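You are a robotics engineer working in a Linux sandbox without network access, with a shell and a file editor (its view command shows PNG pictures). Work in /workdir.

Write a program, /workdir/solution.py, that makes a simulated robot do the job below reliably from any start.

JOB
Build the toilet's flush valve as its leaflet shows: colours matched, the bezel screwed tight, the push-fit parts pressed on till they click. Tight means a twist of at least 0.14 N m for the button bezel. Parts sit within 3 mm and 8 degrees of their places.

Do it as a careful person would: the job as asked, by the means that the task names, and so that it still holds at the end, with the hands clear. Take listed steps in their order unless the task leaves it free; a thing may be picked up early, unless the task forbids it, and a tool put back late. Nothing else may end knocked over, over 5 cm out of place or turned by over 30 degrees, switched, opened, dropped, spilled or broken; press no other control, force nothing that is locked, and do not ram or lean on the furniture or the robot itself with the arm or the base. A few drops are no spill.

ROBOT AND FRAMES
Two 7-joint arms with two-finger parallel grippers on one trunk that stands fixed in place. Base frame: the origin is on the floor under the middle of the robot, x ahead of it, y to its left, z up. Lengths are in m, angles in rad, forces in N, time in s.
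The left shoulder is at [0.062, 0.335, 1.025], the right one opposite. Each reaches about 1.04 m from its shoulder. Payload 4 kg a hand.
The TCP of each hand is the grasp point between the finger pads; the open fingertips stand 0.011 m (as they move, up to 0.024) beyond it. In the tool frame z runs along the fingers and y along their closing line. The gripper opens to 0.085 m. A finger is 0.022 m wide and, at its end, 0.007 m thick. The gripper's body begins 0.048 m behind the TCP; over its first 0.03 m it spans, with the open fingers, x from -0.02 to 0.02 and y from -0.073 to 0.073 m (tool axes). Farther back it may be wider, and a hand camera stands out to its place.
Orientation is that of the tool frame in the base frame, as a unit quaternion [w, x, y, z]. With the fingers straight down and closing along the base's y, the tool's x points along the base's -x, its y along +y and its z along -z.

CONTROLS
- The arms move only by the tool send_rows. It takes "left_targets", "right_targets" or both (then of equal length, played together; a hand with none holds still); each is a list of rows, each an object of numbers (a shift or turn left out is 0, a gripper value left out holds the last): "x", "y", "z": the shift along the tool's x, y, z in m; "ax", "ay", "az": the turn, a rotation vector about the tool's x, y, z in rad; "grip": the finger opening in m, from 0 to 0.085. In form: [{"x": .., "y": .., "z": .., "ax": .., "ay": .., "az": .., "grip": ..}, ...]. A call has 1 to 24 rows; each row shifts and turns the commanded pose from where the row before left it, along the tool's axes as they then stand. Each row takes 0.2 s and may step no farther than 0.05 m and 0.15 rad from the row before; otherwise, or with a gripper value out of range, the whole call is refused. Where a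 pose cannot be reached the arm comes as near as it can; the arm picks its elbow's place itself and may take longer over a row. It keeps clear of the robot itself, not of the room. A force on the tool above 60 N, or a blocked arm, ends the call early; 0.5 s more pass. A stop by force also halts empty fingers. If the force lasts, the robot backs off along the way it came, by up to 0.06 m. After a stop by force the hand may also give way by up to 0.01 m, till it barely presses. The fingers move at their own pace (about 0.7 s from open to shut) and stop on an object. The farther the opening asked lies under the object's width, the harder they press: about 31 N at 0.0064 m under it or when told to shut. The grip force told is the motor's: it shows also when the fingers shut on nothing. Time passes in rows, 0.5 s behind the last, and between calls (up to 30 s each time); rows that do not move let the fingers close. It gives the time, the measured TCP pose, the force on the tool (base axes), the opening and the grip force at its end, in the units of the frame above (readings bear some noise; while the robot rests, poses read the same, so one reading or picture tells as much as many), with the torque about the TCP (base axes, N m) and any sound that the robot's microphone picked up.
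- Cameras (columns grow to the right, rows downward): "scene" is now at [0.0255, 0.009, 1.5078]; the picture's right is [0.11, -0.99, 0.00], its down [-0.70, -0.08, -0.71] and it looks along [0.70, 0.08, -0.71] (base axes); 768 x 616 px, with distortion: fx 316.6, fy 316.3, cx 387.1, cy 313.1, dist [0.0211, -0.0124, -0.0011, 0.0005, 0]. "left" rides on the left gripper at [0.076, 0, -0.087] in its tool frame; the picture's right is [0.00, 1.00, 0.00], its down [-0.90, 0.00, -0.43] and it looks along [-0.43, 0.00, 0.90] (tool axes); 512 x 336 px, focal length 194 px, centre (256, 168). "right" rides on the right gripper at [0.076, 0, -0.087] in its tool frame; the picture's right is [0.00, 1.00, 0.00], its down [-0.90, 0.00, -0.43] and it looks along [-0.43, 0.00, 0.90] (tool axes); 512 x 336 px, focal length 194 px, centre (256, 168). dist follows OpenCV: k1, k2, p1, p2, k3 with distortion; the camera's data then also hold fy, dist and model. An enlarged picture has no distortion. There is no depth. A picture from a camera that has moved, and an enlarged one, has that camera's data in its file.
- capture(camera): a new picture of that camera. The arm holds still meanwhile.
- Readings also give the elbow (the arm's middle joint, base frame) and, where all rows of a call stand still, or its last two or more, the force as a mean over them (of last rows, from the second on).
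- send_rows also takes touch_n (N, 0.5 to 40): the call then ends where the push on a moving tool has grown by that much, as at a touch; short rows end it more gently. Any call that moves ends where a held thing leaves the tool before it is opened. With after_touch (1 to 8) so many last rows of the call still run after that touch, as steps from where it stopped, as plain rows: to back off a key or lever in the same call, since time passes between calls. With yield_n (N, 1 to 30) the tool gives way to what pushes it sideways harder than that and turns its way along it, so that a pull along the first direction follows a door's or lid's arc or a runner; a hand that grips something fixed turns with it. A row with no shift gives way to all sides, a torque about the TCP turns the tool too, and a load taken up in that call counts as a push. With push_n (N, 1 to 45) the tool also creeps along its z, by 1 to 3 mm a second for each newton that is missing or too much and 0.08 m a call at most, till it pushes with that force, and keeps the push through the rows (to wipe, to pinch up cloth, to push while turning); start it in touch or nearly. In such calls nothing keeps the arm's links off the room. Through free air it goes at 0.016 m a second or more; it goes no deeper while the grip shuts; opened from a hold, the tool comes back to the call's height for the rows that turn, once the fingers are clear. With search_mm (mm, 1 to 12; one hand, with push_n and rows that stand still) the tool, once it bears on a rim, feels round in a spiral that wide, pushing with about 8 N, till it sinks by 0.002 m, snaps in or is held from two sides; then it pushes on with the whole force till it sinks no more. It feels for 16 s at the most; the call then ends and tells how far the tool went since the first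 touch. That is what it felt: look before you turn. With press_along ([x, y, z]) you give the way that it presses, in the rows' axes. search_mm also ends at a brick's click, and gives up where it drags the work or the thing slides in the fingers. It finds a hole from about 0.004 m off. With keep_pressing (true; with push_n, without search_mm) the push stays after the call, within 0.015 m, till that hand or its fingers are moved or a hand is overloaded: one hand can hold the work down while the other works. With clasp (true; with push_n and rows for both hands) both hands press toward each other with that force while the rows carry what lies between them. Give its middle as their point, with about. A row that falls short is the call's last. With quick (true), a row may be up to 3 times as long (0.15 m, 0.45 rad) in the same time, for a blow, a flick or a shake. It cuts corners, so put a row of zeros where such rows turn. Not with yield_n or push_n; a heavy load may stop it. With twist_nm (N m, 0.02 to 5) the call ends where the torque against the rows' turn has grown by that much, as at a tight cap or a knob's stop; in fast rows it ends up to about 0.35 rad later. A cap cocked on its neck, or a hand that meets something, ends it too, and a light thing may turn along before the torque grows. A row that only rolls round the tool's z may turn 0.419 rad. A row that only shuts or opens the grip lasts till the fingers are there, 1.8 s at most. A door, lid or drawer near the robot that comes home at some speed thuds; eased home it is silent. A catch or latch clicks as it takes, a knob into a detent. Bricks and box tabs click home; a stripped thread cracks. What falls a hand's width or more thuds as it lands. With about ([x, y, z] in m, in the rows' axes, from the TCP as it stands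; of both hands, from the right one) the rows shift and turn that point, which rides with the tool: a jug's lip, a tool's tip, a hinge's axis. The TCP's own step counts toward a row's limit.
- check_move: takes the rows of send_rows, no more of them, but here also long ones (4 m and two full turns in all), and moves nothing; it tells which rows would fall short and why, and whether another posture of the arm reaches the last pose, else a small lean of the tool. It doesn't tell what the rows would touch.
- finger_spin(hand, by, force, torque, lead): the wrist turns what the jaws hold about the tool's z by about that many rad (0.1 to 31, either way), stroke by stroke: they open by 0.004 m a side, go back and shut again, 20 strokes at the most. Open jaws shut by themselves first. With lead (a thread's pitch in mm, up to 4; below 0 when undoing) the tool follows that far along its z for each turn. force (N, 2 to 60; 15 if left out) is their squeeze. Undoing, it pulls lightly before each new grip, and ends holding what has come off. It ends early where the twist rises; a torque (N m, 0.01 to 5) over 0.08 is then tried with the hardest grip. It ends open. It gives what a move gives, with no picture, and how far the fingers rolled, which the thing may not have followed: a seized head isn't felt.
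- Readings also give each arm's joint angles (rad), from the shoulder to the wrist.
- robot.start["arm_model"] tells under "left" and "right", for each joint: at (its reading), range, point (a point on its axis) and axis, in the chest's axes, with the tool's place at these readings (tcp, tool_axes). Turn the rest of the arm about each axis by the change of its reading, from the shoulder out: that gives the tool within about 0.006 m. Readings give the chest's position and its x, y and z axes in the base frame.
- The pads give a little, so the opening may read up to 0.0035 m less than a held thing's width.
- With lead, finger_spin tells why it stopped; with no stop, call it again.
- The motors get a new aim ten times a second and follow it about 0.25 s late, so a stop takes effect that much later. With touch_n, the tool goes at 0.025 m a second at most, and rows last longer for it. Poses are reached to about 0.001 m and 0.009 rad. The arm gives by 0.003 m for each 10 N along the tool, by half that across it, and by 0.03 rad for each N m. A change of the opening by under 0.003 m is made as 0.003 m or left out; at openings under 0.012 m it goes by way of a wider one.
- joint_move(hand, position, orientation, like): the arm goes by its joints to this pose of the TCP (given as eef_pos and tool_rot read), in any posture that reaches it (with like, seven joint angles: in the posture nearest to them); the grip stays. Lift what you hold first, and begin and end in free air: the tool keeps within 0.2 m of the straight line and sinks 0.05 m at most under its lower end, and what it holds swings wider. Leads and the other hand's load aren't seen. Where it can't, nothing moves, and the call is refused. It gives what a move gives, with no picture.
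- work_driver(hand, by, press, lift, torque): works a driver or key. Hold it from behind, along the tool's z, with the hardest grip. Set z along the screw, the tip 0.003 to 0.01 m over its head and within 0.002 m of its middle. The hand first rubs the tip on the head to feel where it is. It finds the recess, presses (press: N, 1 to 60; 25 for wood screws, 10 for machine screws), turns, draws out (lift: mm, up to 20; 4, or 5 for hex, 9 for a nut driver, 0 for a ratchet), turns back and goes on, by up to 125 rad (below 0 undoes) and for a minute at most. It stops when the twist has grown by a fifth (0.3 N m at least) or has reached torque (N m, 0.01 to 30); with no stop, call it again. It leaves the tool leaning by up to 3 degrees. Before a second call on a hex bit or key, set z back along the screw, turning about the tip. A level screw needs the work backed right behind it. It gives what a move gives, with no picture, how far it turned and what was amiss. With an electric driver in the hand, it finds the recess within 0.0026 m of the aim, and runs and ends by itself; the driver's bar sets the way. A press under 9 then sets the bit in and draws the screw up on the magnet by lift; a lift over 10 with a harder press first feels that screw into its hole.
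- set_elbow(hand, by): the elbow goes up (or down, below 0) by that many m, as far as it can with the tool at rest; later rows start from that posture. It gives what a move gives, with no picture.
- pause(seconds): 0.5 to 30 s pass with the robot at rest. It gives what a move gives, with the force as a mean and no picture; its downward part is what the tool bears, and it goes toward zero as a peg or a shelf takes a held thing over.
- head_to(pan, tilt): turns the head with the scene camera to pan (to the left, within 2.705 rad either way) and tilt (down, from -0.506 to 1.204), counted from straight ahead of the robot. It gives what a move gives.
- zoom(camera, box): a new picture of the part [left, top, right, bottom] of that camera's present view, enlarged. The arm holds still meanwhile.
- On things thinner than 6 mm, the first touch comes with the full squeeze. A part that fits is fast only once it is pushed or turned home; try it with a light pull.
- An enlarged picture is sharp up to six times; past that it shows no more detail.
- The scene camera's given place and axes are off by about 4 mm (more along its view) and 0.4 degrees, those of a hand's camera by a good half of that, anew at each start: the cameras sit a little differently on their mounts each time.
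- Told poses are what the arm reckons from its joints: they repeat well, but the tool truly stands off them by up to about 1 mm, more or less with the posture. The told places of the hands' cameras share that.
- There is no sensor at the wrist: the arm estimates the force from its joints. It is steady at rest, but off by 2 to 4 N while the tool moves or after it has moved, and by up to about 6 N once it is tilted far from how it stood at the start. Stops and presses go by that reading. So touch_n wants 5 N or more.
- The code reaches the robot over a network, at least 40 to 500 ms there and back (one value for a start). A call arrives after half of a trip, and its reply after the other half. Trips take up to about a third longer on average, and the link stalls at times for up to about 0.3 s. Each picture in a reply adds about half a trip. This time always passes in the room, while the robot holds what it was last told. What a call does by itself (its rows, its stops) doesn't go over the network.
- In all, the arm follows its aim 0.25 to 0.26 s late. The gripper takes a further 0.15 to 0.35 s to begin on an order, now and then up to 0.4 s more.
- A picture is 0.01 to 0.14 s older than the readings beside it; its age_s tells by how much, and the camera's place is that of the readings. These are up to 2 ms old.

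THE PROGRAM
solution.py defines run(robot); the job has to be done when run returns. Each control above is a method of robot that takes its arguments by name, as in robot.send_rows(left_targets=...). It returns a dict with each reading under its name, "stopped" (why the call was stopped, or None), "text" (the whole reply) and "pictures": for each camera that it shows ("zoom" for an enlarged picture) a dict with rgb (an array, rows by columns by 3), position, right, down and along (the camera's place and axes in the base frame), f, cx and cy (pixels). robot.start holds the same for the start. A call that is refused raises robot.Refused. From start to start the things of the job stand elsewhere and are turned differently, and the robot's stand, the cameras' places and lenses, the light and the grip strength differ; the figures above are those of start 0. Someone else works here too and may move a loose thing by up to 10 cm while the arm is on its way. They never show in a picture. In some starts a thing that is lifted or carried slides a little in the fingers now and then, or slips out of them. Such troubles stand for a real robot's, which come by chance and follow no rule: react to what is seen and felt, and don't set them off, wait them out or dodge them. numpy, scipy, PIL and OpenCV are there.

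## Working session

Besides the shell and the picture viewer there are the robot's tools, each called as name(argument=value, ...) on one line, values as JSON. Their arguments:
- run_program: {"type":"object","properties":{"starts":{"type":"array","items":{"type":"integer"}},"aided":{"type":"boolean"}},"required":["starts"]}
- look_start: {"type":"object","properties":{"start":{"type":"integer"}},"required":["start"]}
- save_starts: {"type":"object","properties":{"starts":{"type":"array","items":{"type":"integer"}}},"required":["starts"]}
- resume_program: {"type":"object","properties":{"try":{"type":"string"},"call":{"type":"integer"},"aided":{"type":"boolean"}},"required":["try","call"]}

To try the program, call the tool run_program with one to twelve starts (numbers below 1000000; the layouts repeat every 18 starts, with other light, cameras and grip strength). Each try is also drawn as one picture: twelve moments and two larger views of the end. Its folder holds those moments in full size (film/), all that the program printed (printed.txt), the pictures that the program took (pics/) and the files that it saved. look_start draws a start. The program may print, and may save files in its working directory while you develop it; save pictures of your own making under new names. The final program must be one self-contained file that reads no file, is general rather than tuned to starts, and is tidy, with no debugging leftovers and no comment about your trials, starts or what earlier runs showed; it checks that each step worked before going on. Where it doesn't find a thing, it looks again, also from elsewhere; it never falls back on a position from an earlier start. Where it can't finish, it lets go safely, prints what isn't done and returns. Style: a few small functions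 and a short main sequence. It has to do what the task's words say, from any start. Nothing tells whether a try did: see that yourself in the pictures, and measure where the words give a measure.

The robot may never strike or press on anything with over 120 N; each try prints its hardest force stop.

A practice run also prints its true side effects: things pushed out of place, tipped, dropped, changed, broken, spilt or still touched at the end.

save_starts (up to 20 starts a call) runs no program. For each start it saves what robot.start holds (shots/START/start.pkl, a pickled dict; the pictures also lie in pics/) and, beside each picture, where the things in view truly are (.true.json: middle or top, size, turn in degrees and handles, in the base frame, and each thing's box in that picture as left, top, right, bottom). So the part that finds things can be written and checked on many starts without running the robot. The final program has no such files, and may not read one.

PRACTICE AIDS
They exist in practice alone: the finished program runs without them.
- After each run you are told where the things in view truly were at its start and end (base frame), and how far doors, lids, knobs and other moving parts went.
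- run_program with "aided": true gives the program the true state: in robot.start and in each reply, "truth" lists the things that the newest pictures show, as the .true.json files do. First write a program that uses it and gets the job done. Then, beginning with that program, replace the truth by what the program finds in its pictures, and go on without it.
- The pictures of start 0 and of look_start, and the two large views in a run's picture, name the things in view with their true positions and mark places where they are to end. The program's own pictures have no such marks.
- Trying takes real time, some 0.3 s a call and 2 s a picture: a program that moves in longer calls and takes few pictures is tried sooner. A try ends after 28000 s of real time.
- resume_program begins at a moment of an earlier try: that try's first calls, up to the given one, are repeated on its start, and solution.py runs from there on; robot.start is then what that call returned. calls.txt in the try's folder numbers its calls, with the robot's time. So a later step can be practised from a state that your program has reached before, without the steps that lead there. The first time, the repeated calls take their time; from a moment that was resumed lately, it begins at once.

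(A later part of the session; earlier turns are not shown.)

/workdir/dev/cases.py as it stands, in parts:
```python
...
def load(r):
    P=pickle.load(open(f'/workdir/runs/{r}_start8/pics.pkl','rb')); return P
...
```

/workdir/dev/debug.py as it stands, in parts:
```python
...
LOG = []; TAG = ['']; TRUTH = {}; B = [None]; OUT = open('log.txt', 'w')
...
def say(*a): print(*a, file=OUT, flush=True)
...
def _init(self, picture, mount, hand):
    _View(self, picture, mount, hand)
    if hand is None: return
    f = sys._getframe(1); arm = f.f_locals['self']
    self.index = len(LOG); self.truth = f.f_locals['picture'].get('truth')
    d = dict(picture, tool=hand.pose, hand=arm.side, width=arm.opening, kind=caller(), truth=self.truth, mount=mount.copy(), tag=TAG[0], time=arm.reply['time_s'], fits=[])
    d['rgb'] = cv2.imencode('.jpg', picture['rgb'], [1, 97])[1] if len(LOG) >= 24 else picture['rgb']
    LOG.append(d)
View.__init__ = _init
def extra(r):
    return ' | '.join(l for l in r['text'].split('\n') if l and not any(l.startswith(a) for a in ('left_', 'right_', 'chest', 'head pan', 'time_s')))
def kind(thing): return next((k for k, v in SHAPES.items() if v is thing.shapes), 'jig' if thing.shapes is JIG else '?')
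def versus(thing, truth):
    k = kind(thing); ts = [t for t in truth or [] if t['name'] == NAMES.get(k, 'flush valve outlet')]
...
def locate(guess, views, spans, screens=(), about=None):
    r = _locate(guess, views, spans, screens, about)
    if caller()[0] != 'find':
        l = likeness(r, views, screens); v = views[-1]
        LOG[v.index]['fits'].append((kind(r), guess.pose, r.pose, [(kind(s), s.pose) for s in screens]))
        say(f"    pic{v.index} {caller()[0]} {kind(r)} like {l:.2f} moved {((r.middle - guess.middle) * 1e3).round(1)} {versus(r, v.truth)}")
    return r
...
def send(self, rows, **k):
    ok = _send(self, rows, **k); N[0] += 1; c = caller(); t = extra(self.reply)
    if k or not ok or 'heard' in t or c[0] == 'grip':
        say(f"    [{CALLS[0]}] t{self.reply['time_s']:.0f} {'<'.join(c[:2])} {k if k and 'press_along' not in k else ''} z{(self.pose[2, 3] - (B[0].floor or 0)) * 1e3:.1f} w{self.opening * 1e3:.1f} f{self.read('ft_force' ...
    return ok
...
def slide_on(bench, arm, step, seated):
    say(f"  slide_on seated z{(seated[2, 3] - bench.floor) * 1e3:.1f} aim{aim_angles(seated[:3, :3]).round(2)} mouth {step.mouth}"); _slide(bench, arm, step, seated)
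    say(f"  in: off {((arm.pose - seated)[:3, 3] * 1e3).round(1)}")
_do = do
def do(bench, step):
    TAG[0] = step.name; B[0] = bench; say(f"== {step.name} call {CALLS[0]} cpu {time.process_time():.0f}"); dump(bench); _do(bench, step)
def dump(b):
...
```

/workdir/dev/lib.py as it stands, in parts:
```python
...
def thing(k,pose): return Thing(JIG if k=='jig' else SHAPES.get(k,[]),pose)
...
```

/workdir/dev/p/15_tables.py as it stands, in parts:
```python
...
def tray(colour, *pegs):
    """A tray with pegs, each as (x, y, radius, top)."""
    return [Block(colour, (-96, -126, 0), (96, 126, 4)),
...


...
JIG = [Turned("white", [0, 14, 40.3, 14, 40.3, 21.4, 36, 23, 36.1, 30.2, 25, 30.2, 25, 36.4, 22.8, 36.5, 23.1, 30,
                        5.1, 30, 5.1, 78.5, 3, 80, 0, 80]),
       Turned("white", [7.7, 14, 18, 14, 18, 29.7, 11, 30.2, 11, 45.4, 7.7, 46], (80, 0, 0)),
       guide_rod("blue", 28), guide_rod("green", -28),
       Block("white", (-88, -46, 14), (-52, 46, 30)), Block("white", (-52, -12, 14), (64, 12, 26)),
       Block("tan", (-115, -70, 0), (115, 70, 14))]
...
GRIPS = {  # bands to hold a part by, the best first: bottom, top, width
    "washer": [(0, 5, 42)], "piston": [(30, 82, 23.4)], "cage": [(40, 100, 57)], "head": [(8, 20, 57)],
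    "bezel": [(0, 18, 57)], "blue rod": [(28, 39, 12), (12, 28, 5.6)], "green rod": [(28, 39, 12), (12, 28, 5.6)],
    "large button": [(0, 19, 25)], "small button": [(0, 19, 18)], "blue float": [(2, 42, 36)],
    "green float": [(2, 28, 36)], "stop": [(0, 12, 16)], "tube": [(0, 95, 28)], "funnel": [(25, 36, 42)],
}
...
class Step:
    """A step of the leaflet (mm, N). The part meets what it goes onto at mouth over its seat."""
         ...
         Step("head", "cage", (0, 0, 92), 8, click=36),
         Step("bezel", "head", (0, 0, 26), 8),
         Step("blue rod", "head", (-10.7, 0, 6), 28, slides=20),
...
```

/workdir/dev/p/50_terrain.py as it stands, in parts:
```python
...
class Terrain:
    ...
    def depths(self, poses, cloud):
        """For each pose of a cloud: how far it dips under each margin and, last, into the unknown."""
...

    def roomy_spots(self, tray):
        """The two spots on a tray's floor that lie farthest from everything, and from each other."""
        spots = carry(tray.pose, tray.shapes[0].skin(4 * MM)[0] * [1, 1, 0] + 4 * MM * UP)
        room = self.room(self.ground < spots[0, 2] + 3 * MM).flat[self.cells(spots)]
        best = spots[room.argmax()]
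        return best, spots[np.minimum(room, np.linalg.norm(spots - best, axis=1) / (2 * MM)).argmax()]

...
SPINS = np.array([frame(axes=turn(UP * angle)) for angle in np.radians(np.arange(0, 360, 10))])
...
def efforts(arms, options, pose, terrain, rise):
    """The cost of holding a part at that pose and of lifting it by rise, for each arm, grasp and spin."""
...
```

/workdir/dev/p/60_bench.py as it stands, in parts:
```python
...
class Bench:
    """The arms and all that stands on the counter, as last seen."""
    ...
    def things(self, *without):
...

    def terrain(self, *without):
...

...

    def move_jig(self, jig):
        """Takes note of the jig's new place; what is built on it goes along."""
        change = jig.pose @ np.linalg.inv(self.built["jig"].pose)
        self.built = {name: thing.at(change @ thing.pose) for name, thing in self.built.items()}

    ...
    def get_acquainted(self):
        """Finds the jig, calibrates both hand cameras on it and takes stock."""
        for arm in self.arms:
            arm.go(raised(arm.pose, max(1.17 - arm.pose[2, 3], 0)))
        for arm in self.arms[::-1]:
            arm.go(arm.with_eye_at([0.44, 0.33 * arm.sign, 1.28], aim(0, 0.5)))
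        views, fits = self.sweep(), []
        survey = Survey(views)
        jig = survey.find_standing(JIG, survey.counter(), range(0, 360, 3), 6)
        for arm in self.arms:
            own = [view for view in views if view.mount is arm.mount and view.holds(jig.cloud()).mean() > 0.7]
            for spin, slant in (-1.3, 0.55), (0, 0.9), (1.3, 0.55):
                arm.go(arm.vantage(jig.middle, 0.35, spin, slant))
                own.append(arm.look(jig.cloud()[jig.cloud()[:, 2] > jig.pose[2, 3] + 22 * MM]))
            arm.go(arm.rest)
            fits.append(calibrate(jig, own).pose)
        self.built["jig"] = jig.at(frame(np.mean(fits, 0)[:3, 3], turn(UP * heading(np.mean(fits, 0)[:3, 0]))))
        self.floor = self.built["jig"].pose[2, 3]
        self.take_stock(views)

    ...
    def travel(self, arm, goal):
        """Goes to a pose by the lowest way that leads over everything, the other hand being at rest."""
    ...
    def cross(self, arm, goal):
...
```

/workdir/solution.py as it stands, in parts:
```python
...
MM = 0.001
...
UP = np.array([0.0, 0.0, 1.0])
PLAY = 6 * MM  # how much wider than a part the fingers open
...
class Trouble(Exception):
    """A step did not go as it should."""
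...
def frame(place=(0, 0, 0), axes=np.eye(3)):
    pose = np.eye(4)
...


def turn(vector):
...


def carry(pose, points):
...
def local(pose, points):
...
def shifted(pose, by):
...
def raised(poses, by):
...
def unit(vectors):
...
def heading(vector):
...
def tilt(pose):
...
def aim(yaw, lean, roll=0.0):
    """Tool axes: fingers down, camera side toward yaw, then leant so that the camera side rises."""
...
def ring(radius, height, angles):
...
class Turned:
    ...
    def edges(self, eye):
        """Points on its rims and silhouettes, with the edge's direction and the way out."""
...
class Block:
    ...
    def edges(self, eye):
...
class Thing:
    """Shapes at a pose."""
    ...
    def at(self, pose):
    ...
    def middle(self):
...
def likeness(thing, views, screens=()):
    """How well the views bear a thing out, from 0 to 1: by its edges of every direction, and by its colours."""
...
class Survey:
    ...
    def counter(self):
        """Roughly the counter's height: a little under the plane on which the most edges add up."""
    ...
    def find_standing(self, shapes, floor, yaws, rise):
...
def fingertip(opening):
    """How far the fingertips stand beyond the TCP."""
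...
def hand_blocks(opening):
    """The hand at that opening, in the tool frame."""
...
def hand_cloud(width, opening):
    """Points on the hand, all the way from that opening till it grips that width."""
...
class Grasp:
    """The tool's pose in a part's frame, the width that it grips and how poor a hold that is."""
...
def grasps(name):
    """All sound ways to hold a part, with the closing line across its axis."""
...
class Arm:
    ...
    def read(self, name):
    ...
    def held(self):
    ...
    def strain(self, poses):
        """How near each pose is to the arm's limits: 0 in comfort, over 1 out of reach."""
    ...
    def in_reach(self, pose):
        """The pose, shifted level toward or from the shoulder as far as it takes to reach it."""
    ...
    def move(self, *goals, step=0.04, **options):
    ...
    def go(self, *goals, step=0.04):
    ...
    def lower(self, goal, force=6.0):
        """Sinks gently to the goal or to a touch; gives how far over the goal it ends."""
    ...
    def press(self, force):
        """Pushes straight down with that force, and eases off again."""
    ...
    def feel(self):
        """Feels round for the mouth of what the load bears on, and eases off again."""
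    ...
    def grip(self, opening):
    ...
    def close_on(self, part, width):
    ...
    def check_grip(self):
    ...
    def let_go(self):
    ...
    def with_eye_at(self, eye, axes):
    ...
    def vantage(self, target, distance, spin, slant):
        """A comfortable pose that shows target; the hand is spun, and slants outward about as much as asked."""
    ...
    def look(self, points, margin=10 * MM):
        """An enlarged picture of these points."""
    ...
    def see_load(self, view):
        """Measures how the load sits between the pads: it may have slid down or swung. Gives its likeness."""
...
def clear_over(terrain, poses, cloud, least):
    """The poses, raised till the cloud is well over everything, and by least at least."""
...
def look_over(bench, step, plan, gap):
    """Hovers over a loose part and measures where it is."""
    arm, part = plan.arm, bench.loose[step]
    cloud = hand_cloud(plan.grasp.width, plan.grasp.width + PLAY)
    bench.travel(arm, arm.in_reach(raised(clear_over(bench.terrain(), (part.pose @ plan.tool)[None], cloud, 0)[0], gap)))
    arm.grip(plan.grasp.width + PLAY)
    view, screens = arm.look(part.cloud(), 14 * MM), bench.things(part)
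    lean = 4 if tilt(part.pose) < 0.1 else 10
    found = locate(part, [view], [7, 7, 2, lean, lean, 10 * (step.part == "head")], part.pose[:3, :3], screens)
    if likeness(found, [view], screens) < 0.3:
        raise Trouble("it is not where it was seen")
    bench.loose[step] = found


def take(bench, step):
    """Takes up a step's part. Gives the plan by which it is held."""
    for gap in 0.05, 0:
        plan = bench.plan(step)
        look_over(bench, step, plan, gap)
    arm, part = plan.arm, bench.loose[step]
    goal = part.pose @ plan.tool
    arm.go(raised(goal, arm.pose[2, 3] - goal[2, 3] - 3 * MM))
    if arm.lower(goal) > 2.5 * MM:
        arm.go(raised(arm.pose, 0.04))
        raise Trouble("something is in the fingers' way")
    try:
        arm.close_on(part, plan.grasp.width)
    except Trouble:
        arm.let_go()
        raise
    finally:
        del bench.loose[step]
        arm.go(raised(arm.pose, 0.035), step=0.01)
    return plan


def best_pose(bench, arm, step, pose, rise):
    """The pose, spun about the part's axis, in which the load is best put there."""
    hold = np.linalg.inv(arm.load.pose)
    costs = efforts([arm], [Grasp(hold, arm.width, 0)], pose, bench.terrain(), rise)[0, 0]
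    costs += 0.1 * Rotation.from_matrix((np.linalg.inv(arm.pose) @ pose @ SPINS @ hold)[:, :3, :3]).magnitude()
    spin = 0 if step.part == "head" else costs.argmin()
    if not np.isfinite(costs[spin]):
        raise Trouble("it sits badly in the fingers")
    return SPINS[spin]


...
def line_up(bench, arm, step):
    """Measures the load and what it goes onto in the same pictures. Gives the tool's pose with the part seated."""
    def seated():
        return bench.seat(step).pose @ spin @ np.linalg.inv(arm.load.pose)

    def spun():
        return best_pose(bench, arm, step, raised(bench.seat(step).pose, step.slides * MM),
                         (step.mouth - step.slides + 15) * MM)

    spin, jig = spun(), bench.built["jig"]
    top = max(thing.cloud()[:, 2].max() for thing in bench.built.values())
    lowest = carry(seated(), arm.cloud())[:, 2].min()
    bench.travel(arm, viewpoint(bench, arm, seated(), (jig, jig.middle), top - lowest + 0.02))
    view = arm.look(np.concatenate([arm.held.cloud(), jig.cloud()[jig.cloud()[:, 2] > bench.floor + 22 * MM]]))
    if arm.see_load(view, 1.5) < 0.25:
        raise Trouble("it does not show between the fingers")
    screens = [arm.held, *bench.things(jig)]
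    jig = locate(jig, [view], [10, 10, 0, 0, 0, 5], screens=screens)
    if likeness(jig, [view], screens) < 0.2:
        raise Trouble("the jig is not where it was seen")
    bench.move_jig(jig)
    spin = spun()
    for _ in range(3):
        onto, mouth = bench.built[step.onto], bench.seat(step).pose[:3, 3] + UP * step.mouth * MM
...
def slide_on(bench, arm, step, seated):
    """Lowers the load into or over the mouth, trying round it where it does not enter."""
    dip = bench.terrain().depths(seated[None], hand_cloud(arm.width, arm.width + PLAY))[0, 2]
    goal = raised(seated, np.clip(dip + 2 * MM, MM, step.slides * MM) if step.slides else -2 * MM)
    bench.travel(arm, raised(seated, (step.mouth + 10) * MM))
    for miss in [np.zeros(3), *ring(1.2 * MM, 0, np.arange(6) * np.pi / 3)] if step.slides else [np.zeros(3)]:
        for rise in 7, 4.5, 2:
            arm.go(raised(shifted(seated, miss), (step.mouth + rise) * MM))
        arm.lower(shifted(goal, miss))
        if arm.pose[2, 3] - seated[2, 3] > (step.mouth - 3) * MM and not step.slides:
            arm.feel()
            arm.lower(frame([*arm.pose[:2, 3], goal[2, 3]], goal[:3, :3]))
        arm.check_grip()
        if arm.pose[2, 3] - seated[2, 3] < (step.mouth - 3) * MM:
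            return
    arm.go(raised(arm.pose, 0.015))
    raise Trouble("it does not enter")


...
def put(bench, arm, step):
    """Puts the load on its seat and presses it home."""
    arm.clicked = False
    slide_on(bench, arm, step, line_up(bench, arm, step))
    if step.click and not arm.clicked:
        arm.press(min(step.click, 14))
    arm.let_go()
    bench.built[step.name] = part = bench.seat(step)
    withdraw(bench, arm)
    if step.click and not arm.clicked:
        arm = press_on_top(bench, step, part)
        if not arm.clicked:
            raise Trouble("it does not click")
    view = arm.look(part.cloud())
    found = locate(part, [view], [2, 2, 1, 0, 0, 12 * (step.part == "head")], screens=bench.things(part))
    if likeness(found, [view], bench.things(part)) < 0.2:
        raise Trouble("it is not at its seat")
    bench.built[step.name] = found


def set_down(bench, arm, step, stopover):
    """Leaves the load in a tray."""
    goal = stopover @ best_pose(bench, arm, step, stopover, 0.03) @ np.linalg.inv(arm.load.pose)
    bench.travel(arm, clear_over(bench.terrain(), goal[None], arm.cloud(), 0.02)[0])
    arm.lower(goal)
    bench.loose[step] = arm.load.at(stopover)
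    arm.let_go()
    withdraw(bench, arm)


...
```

```bash
cd /workdir && cat > dev/p/70_steps.py <<'E'


# ------------------------------------------------------------------------------------- looking

def viewpoint(bench, arm, poses, thing, spot):
    """Of these poses, raised clear, a near one from which the camera sees much of the thing round that spot."""
    poses = np.array([arm.in_reach(pose) for pose in bench.terrain().clear_over(poses, arm.cloud())])
    seen = []
    for pose in poses:
        screens = [Thing(hand_blocks(arm.opening), pose), *bench.things(thing)]
        screens += [arm.load.at(pose @ arm.load.pose)] if arm.load else []
        points, _ = thing.edges((pose @ arm.camera)[:3, 3], screens)
        ahead = local(pose @ arm.camera, points)
        shown = (np.abs(ahead[:, :2]) < ahead[:, 2:] * [1.1, 0.7]).all(1)
        seen.append(np.sum(shown * np.exp(-np.linalg.norm(points - spot, axis=1) / 0.015)))
    far = np.linalg.norm((poses @ arm.camera)[:, :3, 3] - spot, axis=1)
    return poses[np.argmax(np.log(np.array(seen) + 0.1) - far / 0.08 - 2 * arm.strain(poses) ** 2)]


def look_over(bench, step, plan, gap):
    """Hovers over a loose part and measures where it is."""
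    arm, part = plan.arm, bench.loose[step]
    cloud = hand_cloud(plan.grasp.width, plan.grasp.width + PLAY)
    bench.travel(arm, arm.in_reach(raised(bench.terrain().clear_over(part.pose @ plan.tool, cloud), gap)))
    arm.grip(plan.grasp.width + PLAY)
    view, screens = arm.look(part.cloud(), 14 * MM), bench.things(part)
    spans = [7, 7, 0, 0, 0, 10 * (step.part == "head")] if tilt(part.pose) < 0.01 else [7, 7, 1, 0, 4, 10]
    found = locate(part, [view], spans, screens, frame(part.middle, turn(UP * heading(part.pose[:3, 2]))))
    if likeness(found, [view], screens) < 0.3:
        raise Trouble("it is not where it was seen")
    bench.loose[step] = found


def line_up(bench, arm, step):
    """Measures the load and what it goes onto in the same pictures. Gives the tool's pose with the part seated."""
    def seated():
        seat = bench.seat(step).pose
        return seat @ best_spin(bench, arm, step, raised(seat, step.slides * MM)) @ np.linalg.inv(arm.load.pose)

    def beside(tool):
        return np.array([shifted(tool, way * unit(np.cross(tool[:3, 1], UP))) for way in np.arange(-0.06, 0.061, 0.015)])

    tool, jig = seated(), bench.built["jig"]
    top = max(thing.cloud()[:, 2].max() for thing in bench.built.values())
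    tool = raised(tool, top + 0.02 - carry(tool, arm.cloud())[:, 2].min())
    bench.travel(arm, viewpoint(bench, arm, beside(tool), jig, jig.middle))
    view = arm.look(np.concatenate([arm.held.cloud(), bench.fittings()]))
    if arm.see_load(view) < 0.25:
        raise Trouble("it does not show between the fingers")
    bench.see_jig(view, [arm.held])
    for _ in range(3):
        onto, mouth = bench.built[step.onto], bench.seat(step).pose[:3, 3] + UP * step.mouth * MM
        bench.travel(arm, viewpoint(bench, arm, beside(raised(seated(), (step.mouth + 10) * MM)), onto, mouth))
        near = onto.cloud()[np.linalg.norm(onto.cloud() - mouth, axis=1) < max(arm.width * 0.7, 0.02)]
        view = arm.look(np.concatenate([arm.held.cloud(), near]), 6 * MM)
        arm.see_load(view)
        spans = [3, 3, 0, 0, 0, 10 * (step.onto == "head")]
        bench.built[step.onto] = locate(onto, [view], spans, [arm.held, *bench.things(onto)])
        if tilt(arm.held.pose) < 0.05:
            break
    return seated()


def inspect(bench, arm, step):
    """Looks for a step's part at its seat, from aside. Gives how high over the seat it is, or None."""
    part = bench.built[step.name] = bench.seat(step)
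    top = part.middle * [1, 1, 0] + UP * part.cloud()[:, 2].max()
    eyes = top + ring(0.1, 0.15, np.arange(12) * np.pi / 6)
    bench.travel(arm, viewpoint(bench, arm, np.array([arm.with_eye_at(eye, arm.pose[:3, :3]) for eye in eyes]), part, top))
    bench.see_jig(arm.look(bench.fittings()))
    view = arm.look(np.concatenate([part.cloud(), part.cloud() + UP * step.mouth * MM]))
    del bench.built[step.name]
    seat, screens, found = bench.seat(step), bench.things(), []
    for rise, reach, lean in (0, 3, 0), (step.mouth / 2, step.mouth / 2 + 2, 15):
        spans = [1.5, 1.5, reach, lean, lean, 15 * (step.part == "head")]
        part = locate(seat.at(raised(seat.pose, rise * MM)), [view], spans, screens)
        found.append((likeness(part, [view], screens) * (0.8 if lean else 1), part))
    likely, part = max(found, key=first)
    if likely > 0.25:
        bench.built[step.name] = part
        return part.middle[2] - seat.middle[2]
    return None


# ------------------------------------------------------------------------------------ handling

def take(bench, step):
    """Takes up a step's part. Gives the plan by which it is held."""
    for gap in 0.05, 0:
        plan = bench.plan(step)
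        look_over(bench, step, plan, gap)
    arm, part = plan.arm, bench.loose[step]
    goal = part.pose @ plan.tool
    arm.go(raised(goal, arm.pose[2, 3] - goal[2, 3] - 3 * MM))
    if arm.lower(goal) > 2.5 * MM:
        raise Trouble("something is in the fingers' way")
    arm.close_on(bench.loose.pop(step), plan.grasp.width)
    arm.go(raised(arm.pose, 0.035), step=0.01)
    return plan


def best_spin(bench, arm, step, pose):
    """The turn about its axis with which the load is best put at that pose."""
    hold = np.linalg.inv(arm.load.pose)
    costs = efforts([arm], [Grasp(hold, arm.width, 0)], pose, bench.terrain(), 0.04)[0, 0]
    costs += 0.3 * Rotation.from_matrix((np.linalg.inv(arm.pose) @ pose @ SPINS @ hold)[:, :3, :3]).magnitude()
    spin = 0 if step.part == "head" else costs.argmin()
    if not np.isfinite(costs[spin]):
        raise Trouble("it sits badly in the fingers")
    return SPINS[spin]


def slide_on(bench, arm, step, seated):
    """Lowers the load into or over the mouth, trying round it where it does not enter."""
    dip = bench.terrain().depths(seated[None], hand_cloud(arm.width, arm.width + PLAY))[0, 2]
    goal = raised(seated, np.clip(dip + 2 * MM, MM, step.slides * MM) if step.slides else -2 * MM)
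    bench.travel(arm, raised(seated, (step.mouth + 10) * MM))
    for miss in [np.zeros(3), *ring(1.2 * MM, 0, np.arange(6) * np.pi / 3)] if step.slides else [np.zeros(3)]:
        for rise in 7, 4.5, 2:
            arm.go(raised(shifted(seated, miss), (step.mouth + rise) * MM))
        arm.lower(shifted(goal, miss))
        if arm.pose[2, 3] - seated[2, 3] > (step.mouth - 3) * MM and not step.slides:
            arm.feel()
            arm.lower(frame([*arm.pose[:2, 3], goal[2, 3]], goal[:3, :3]))
        arm.check_grip()
        if arm.pose[2, 3] - seated[2, 3] < (step.mouth - 3) * MM:
            return
    raise Trouble("it does not enter")


def withdraw(bench, arm):
    """Raises the hand straight up, till it is over what it held."""
    arm.go(bench.terrain().clear_over(raised(arm.pose, 0.02), arm.cloud()), step=0.015)


def put(bench, arm, step):
    """Puts the load on its seat; a push fit is pressed as hard as the grip allows."""
    arm.clicked = False
    slide_on(bench, arm, step, line_up(bench, arm, step))
    if step.click and not arm.clicked:
        arm.press(min(step.click, 14))
    arm.let_go()
    bench.built[step.name] = bench.seat(step)
    withdraw(bench, arm)


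def set_down(bench, arm, step, stopover):
    """Leaves the load in a tray."""
    goal = stopover @ best_spin(bench, arm, step, stopover) @ np.linalg.inv(arm.load.pose)
    bench.travel(arm, bench.terrain().clear_over(raised(goal, 0.02), arm.cloud()))
    arm.lower(goal)
    bench.loose[step] = arm.load.at(stopover)
    arm.let_go()
    withdraw(bench, arm)


def press_on_top(bench, step):
    """Presses a part home with the fingertips on its top. Gives the arm that did it."""
    part = bench.built[step.name]
    tip, top = fingertip(step.fingers * MM), local(part.pose, part.cloud(2 * MM))[:, 2].max()
    options = [Grasp(frame(UP * (top + 5 * MM) - aim(0, lean) @ [-11 * MM * np.sign(lean), 0, tip], aim(0, lean)),
                     step.fingers * MM, 2 * abs(lean)) for lean in np.arange(-9, 10) / 10]
    costs = efforts(bench.arms, options, part.pose, bench.terrain(part), 0.02)
    arm, grasp, spin = np.unravel_index(costs.argmin(), costs.shape)
    arm, goal = bench.arms[arm], part.pose @ SPINS[spin] @ options[grasp].tool
    bench.travel(arm, bench.terrain().clear_over(raised(goal, 0.02), arm.cloud()))
    arm.grip(step.fingers * MM)
    arm.go(raised(goal, 8 * MM))
    arm.clicked = False
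    arm.lower(raised(goal, -10 * MM))
    for force in 0.7 * step.click, step.click:
        if not arm.clicked:
            arm.press(force)
    withdraw(bench, arm)
    return arm


def screw(bench):
    """Turns the bezel clockwise, stroke by stroke, till it is tight. Gives the arm that did it."""
    bezel = bench.built["bezel"]
    tight = frame([*bezel.pose[:2, 3], bench.seat(bench.todo[0]).pose[2, 3]])
    costs = efforts(bench.arms, grasps("bezel"), tight, bench.terrain(bezel), 0.04)
    costs = np.max([np.roll(costs, shift, -1) for shift in range(9)], 0)
    arm, grasp, spin = np.unravel_index(costs.argmin(), costs.shape)
    arm, grasp = bench.arms[arm], grasps("bezel")[grasp]
    stroke = np.array([tight @ SPINS[spin - k] @ grasp.tool for k in range(9)])
    bench.travel(arm, raised(stroke[0], 0.035))
    arm.grip(grasp.width + PLAY)
    arm.lower(stroke[0])
    for count in range(24):
        arm.close_on(bezel, grasp.width)
        ran = arm.move(*raised(stroke[1:], -np.linspace(1, 2, 8) * MM), twist_nm=0.3)
        arm.let_go()
        if not ran:
            break
        arm.go(*stroke[7::-1])
    withdraw(bench, arm)
    return arm


# ------------------------------------------------------------------------------------- the job

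def do(bench, step):
    """Carries out a step and checks it."""
    for _ in range(3):
        plan = take(bench, step)
        arm = plan.arm
        if plan.stopover is None:
            put(bench, arm, step)
            break
        set_down(bench, arm, step, plan.stopover)
    rise = inspect(bench, arm, step)
    if rise is not None and step.click and not arm.clicked:
        rise = inspect(bench, press_on_top(bench, step), step)
    if rise is not None and step.part == "bezel":
        rise = inspect(bench, screw(bench), step)
    if rise is None or rise > 3 * MM:
        raise Trouble("it is not at its seat")


def run(robot):
    bench = Bench(robot)
    bench.get_acquainted()
    while bench.todo:
        do(bench, bench.todo[0])
        bench.todo.pop(0)
    for arm in bench.arms:
        bench.cross(arm, arm.rest)
E
python - <<'E'
def sub(f,a,b):
    s=open(f).read(); assert a in s,(f,a); open(f,'w').write(s.replace(a,b,1))
sub('dev/p/50_terrain.py','''    def roomy_spots(''','''    def clear_over(self, poses, cloud):
        """The poses of a cloud, raised where it is not well over everything."""
        dips = self.depths(poses.reshape(-1, 4, 4), cloud)[:, 3].reshape(poses.shape[:-2])
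        return raised(poses, np.maximum(dips + 8 * MM, 0))

    def roomy_spots(''')
sub('dev/p/60_bench.py','''    def move_jig(self, jig):
        """Takes note of the jig's new place; what is built on it goes along."""
        change = jig.pose @ np.linalg.inv(self.built["jig"].pose)
''','''    def fittings(self):
        """Points on what stands out of the jig's plate."""
        cloud = self.built["jig"].cloud()
        return cloud[cloud[:, 2] > self.floor + 22 * MM]

    def see_jig(self, view, screens=()):
        """Measures where the jig has got to."""
        screens = [*screens, *self.things(self.built["jig"])]
        jig = locate(self.built["jig"], [view], [10, 10, 0, 0, 0, 5], screens)
        if likeness(jig, [view], screens) < 0.2:
            raise Trouble("the jig is not where it was seen")
        self.move_jig(jig)

    def move_jig(self, jig):
        """Takes note of the jig's new place; what is built on it goes along."""
        change = jig.pose @ np.linalg.inv(self.built["jig"].pose)
''')
sub('dev/p/60_bench.py','''        jig = survey.find_standing(JIG, survey.counter(), range(0, 360, 3), 6)
''','''        jig = self.built["jig"] = survey.find_standing(JIG, survey.counter(), range(0, 360, 3), 6)
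        self.floor = jig.pose[2, 3]
''')
sub('dev/p/60_bench.py','''            for spin, slant in (-1.3, 0.55), (0, 0.9), (1.3, 0.55):
                arm.go(arm.vantage(jig.middle, 0.35, spin, slant))
                own.append(arm.look(jig.cloud()[jig.cloud()[:, 2] > jig.pose[2, 3] + 22 * MM]))
''','''            for stance in (0.35, -1.3, 0.55), (0.25, -0.8, 0.1), (0.25, 0.8, 0.1), (0.35, 1.3, 0.55), (0.35, 0, 0.9):
                arm.go(arm.vantage(jig.middle, *stance))
                own.append(arm.look(self.fittings()))
''')
sub('dev/p/15_tables.py','Step("bezel", "head", (0, 0, 26), 8)','Step("bezel", "head", (0, 0, 20), 14)')
sub('dev/debug.py','len(LOG) >= 24','len(LOG) >= 28')
sub('dev/debug.py',"if l and not any(","if l and 'joints allow' not in l and not any(")
sub('dev/debug.py','''    say(f"  in: off {((arm.pose - seated)[:3, 3] * 1e3).round(1)}")''','''    say(f"  in: off {((arm.pose - seated)[:3, 3] * 1e3).round(1)}")
_inspect = inspect
def inspect(bench, arm, step):
    r = _inspect(bench, arm, step); say(f"  rise {r and round(r * 1e3, 1)}"); return r''')
E
python - <<'E'
import re
s=open('/workdir/dev/debug.py').read()
s=s.replace('''def extra(r):
    return ' | '.join(''','''def extra(r):
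    return re.sub(r'stopped in row (\\d+).*?as was asked.*?got', r'TOUCH row \\1', extra0(r))
def extra0(r):
    return ' | '.join(''')
s=s.replace("if k or not ok or 'heard' in t or c[0] == 'grip':","if k or not ok or 'heard' in t or c[:2] == ['grip', 'close_on']:")
open('/workdir/dev/debug.py','w').write(s)
E
cat dev/p/*.py dev/debug.py > solution.py; python -m pyflakes solution.py 2>&1 | head; OMP_NUM_THREADS=1 python -c "
exec(open('dev/lib.py').read())
print({k:len(grasps(k)) for k in GRIPS})"
```

```text
python3.13: No module named pyflakes
{'washer': 720, 'piston': 821, 'cage': 703, 'head': 804, 'bezel': 818, 'blue rod': 927, 'green rod': 927, 'large button': 824, 'small button': 824, 'blue float': 829, 'green float': 832, 'stop': 804, 'tube': 754, 'funnel': 796}
```

run_program(starts=[8,1,14], aided=true)

```text
start 8: the program ran to its end; ended at 620 s after 340 calls; force stops 0; side effects: fv blue rod on the floor; picture: runs/026_start8/film.png
truly, at the start (base frame, m): flush valve outlet middle [0.631, 0.126, 0.876], turned -87.0 degrees; seal washer middle [0.581, 0.323, 0.843], turned -85.0 degrees; lift piston middle [0.697, 0.389, 0.873], turned -138.0 degrees; blue float middle [0.653, -0.08, 0.85], turned 37.0 degrees; blue push rod middle [0.707, -0.317, 0.852], turned -58.0 degrees; green float middle [0.623, -0.163, 0.847], turned -92.0 degrees; green push rod middle [0.616, -0.343, 0.852], turned -83.0 degrees; valve cage middle [0.668, 0.501, 0.882], turned -85.0 degrees; valve head middle [0.566, 0.492, 0.849], turned -85.0 degrees; button bezel middle [0.595, 0.41, 0.841], turned 94.0 degrees; overflow tube middle [0.682, 0.331, 0.879], turned -85.0 degrees; overflow funnel middle [0.616, -0.221, 0.85], turned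 -14.0 degrees; float stop middle [0.671, -0.149, 0.838], turned -27.0 degrees; float stop middle [0.582, -0.149, 0.838], turned 51.0 degrees; large flush button middle [0.545, -0.277, 0.842], turned 21.0 degrees; small flush button middle [0.675, -0.313, 0.842], turned 75.0 degrees
truly, at the end (base frame, m): flush valve outlet middle [0.63, 0.126, 0.876], turned -88.0 degrees; seal washer middle [0.63, 0.126, 0.86], turned -176.0 degrees; blue float middle [0.653, -0.08, 0.85], turned 37.0 degrees; blue push rod middle [0.257, 0.051, 0.042], turned 97.0 degrees; green float middle [0.623, -0.163, 0.847], turned -92.0 degrees; green push rod middle [0.616, -0.343, 0.852], turned -83.0 degrees; valve cage middle [0.63, 0.126, 0.908], turned -93.0 degrees; valve head middle [0.63, 0.126, 0.967], turned -88.0 degrees; button bezel middle [0.63, 0.126, 0.981], turned 121.0 degrees; overflow tube middle [0.682, 0.331, 0.879], turned -85.0 degrees; overflow funnel middle [0.616, -0.221, 0.85], turned -14.0 degrees; float stop middle [0.671, -0.149, 0.838], turned -27.0 degrees; float stop middle [0.582, -0.149, 0.838], turned 51.0 degrees; large flush button middle [0.545, -0.277, 0.842], turned 21.0 degrees; small flush button middle [0.675, -0.313, 0.842], turned 75.0 degrees; reading glasses middle [0.81, 0.15, 0.849], turned -78.0 degrees

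  File "solution.py", line 827, in go
    raise Trouble(f"the {self.side} arm did not get there: {self.reply['stopped'] or 'out of reach'}")
<run_path>.Trouble: the right arm did not get there: stopped in row 19 (right hand): the held thing left the tool; the commanded pose is now the measured one

cpu 110 pics 66 last blue rod

start 1: the program ran to its end; ended at 298 s after 175 calls; force stops 0; side effects: fv cage is still touched; picture: runs/026_start1/film.png
truly, at the start (base frame, m): flush valve outlet middle [0.603, -0.017, 0.876], turned 100.0 degrees; seal washer middle [0.571, 0.212, 0.843], turned -93.0 degrees; lift piston middle [0.652, 0.269, 0.873], turned 178.0 degrees; blue float middle [0.669, -0.31, 0.854], turned -90.0 degrees; blue push rod middle [0.674, -0.453, 0.852], turned -166.0 degrees; green float middle [0.681, -0.185, 0.843], turned 37.0 degrees; green push rod middle [0.523, -0.268, 0.852], turned -109.0 degrees; valve cage middle [0.691, 0.386, 0.882], turned 146.0 degrees; valve head middle [0.567, 0.395, 0.849], turned 62.0 degrees; button bezel middle [0.576, 0.297, 0.841], turned -93.0 degrees; overflow tube middle [0.673, 0.206, 0.879], turned -93.0 degrees; overflow funnel middle [0.674, -0.248, 0.85], turned -90.0 degrees; float stop middle [0.561, -0.201, 0.834], turned 82.0 degrees; float stop middle [0.592, -0.288, 0.838], turned -67.0 degrees; large flush button middle [0.531, -0.386, 0.842], turned 30.0 degrees; small flush button middle [0.631, -0.353, 0.842], turned -50.0 degrees
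truly, at the end (base frame, m): flush valve outlet middle [0.603, -0.017, 0.876], turned 100.0 degrees; seal washer middle [0.603, -0.016, 0.86], turned -93.0 degrees; lift piston middle [0.603, -0.017, 0.904], turned 108.0 degrees; blue float middle [0.669, -0.31, 0.854], turned -90.0 degrees; blue push rod middle [0.674, -0.453, 0.852], turned -166.0 degrees; green float middle [0.681, -0.185, 0.843], turned 37.0 degrees; green push rod middle [0.523, -0.268, 0.852], turned -109.0 degrees; valve cage middle [0.543, 0.003, 1.014], turned 141.0 degrees; valve head middle [0.567, 0.395, 0.849], turned 62.0 degrees; button bezel middle [0.576, 0.297, 0.841], turned -93.0 degrees; overflow tube middle [0.673, 0.206, 0.879], turned -93.0 degrees; overflow funnel middle [0.674, -0.248, 0.85], turned -90.0 degrees; float stop middle [0.561, -0.201, 0.834], turned 82.0 degrees; float stop middle [0.592, -0.288, 0.838], turned -67.0 degrees; large flush button middle [0.531, -0.386, 0.842], turned 30.0 degrees; small flush button middle [0.631, -0.353, 0.842], turned -50.0 degrees
on.py", line 1279, in put
    slide_on(bench, arm, step, line_up(bench, arm, step))
                               ~~~~~~~^^^^^^^^^^^^^^^^^^
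  File "solution.py", line 1189, in line_up
    raise Trouble("it does not show between the fingers")
<run_path>.Trouble: it does not show between the fingers

cpu 87 pics 43 last cage

start 14: the program ran to its end; ended at 668 s after 349 calls; force stops 0; side effects: fv blue rod is still touched; picture: runs/026_start14/film.png
truly, at the start (base frame, m): flush valve outlet middle [0.679, -0.079, 0.876], turned 127.0 degrees; seal washer middle [0.599, 0.167, 0.843], turned -96.0 degrees; lift piston middle [0.709, 0.241, 0.873], turned -96.0 degrees; blue float middle [0.716, -0.376, 0.854], turned -18.0 degrees; blue push rod middle [0.75, -0.483, 0.852], turned -33.0 degrees; green float middle [0.653, -0.321, 0.847], turned -10.0 degrees; green push rod middle [0.746, -0.423, 0.852], turned 156.0 degrees; valve cage middle [0.718, 0.326, 0.882], turned -96.0 degrees; valve head middle [0.616, 0.336, 0.849], turned -96.0 degrees; button bezel middle [0.608, 0.251, 0.841], turned -96.0 degrees; overflow tube middle [0.677, 0.146, 0.879], turned -39.0 degrees; overflow funnel middle [0.724, -0.298, 0.85], turned -90.0 degrees; float stop middle [0.71, -0.245, 0.834], turned 37.0 degrees; float stop middle [0.601, -0.246, 0.834], turned 157.0 degrees; large flush button middle [0.607, -0.473, 0.842], turned 165.0 degrees; small flush button middle [0.676, -0.505, 0.842], turned 167.0 degrees
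truly, at the end (base frame, m): flush valve outlet middle [0.682, -0.078, 0.876], turned 122.0 degrees; seal washer middle [0.681, -0.078, 0.86], turned -118.0 degrees; lift piston middle [0.682, -0.077, 0.904], turned -170.0 degrees; blue float middle [0.716, -0.376, 0.854], turned -18.0 degrees; blue push rod middle [0.635, -0.058, 1.029], turned -11.0 degrees; green float middle [0.653, -0.321, 0.847], turned -10.0 degrees; green push rod middle [0.746, -0.423, 0.852], turned 156.0 degrees; valve cage middle [0.682, -0.078, 0.908], turned -144.0 degrees; valve head middle [0.681, -0.078, 0.967], turned 122.0 degrees; button bezel middle [0.681, -0.078, 0.983], turned 144.0 degrees; overflow tube middle [0.677, 0.146, 0.879], turned -39.0 degrees; overflow funnel middle [0.724, -0.298, 0.85], turned -90.0 degrees; float stop middle [0.71, -0.245, 0.834], turned 37.0 degrees; float stop middle [0.601, -0.246, 0.834], turned 157.0 degrees; large flush button middle [0.607, -0.473, 0.842], turned 165.0 degrees; small flush button middle [0.676, -0.505, 0.842], turned 167.0 degrees
on.py", line 1279, in put
    slide_on(bench, arm, step, line_up(bench, arm, step))
                               ~~~~~~~^^^^^^^^^^^^^^^^^^
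  File "solution.py", line 1189, in line_up
    raise Trouble("it does not show between the fingers")
<run_path>.Trouble: it does not show between the fingers

cpu 112 pics 67 last blue rod
```

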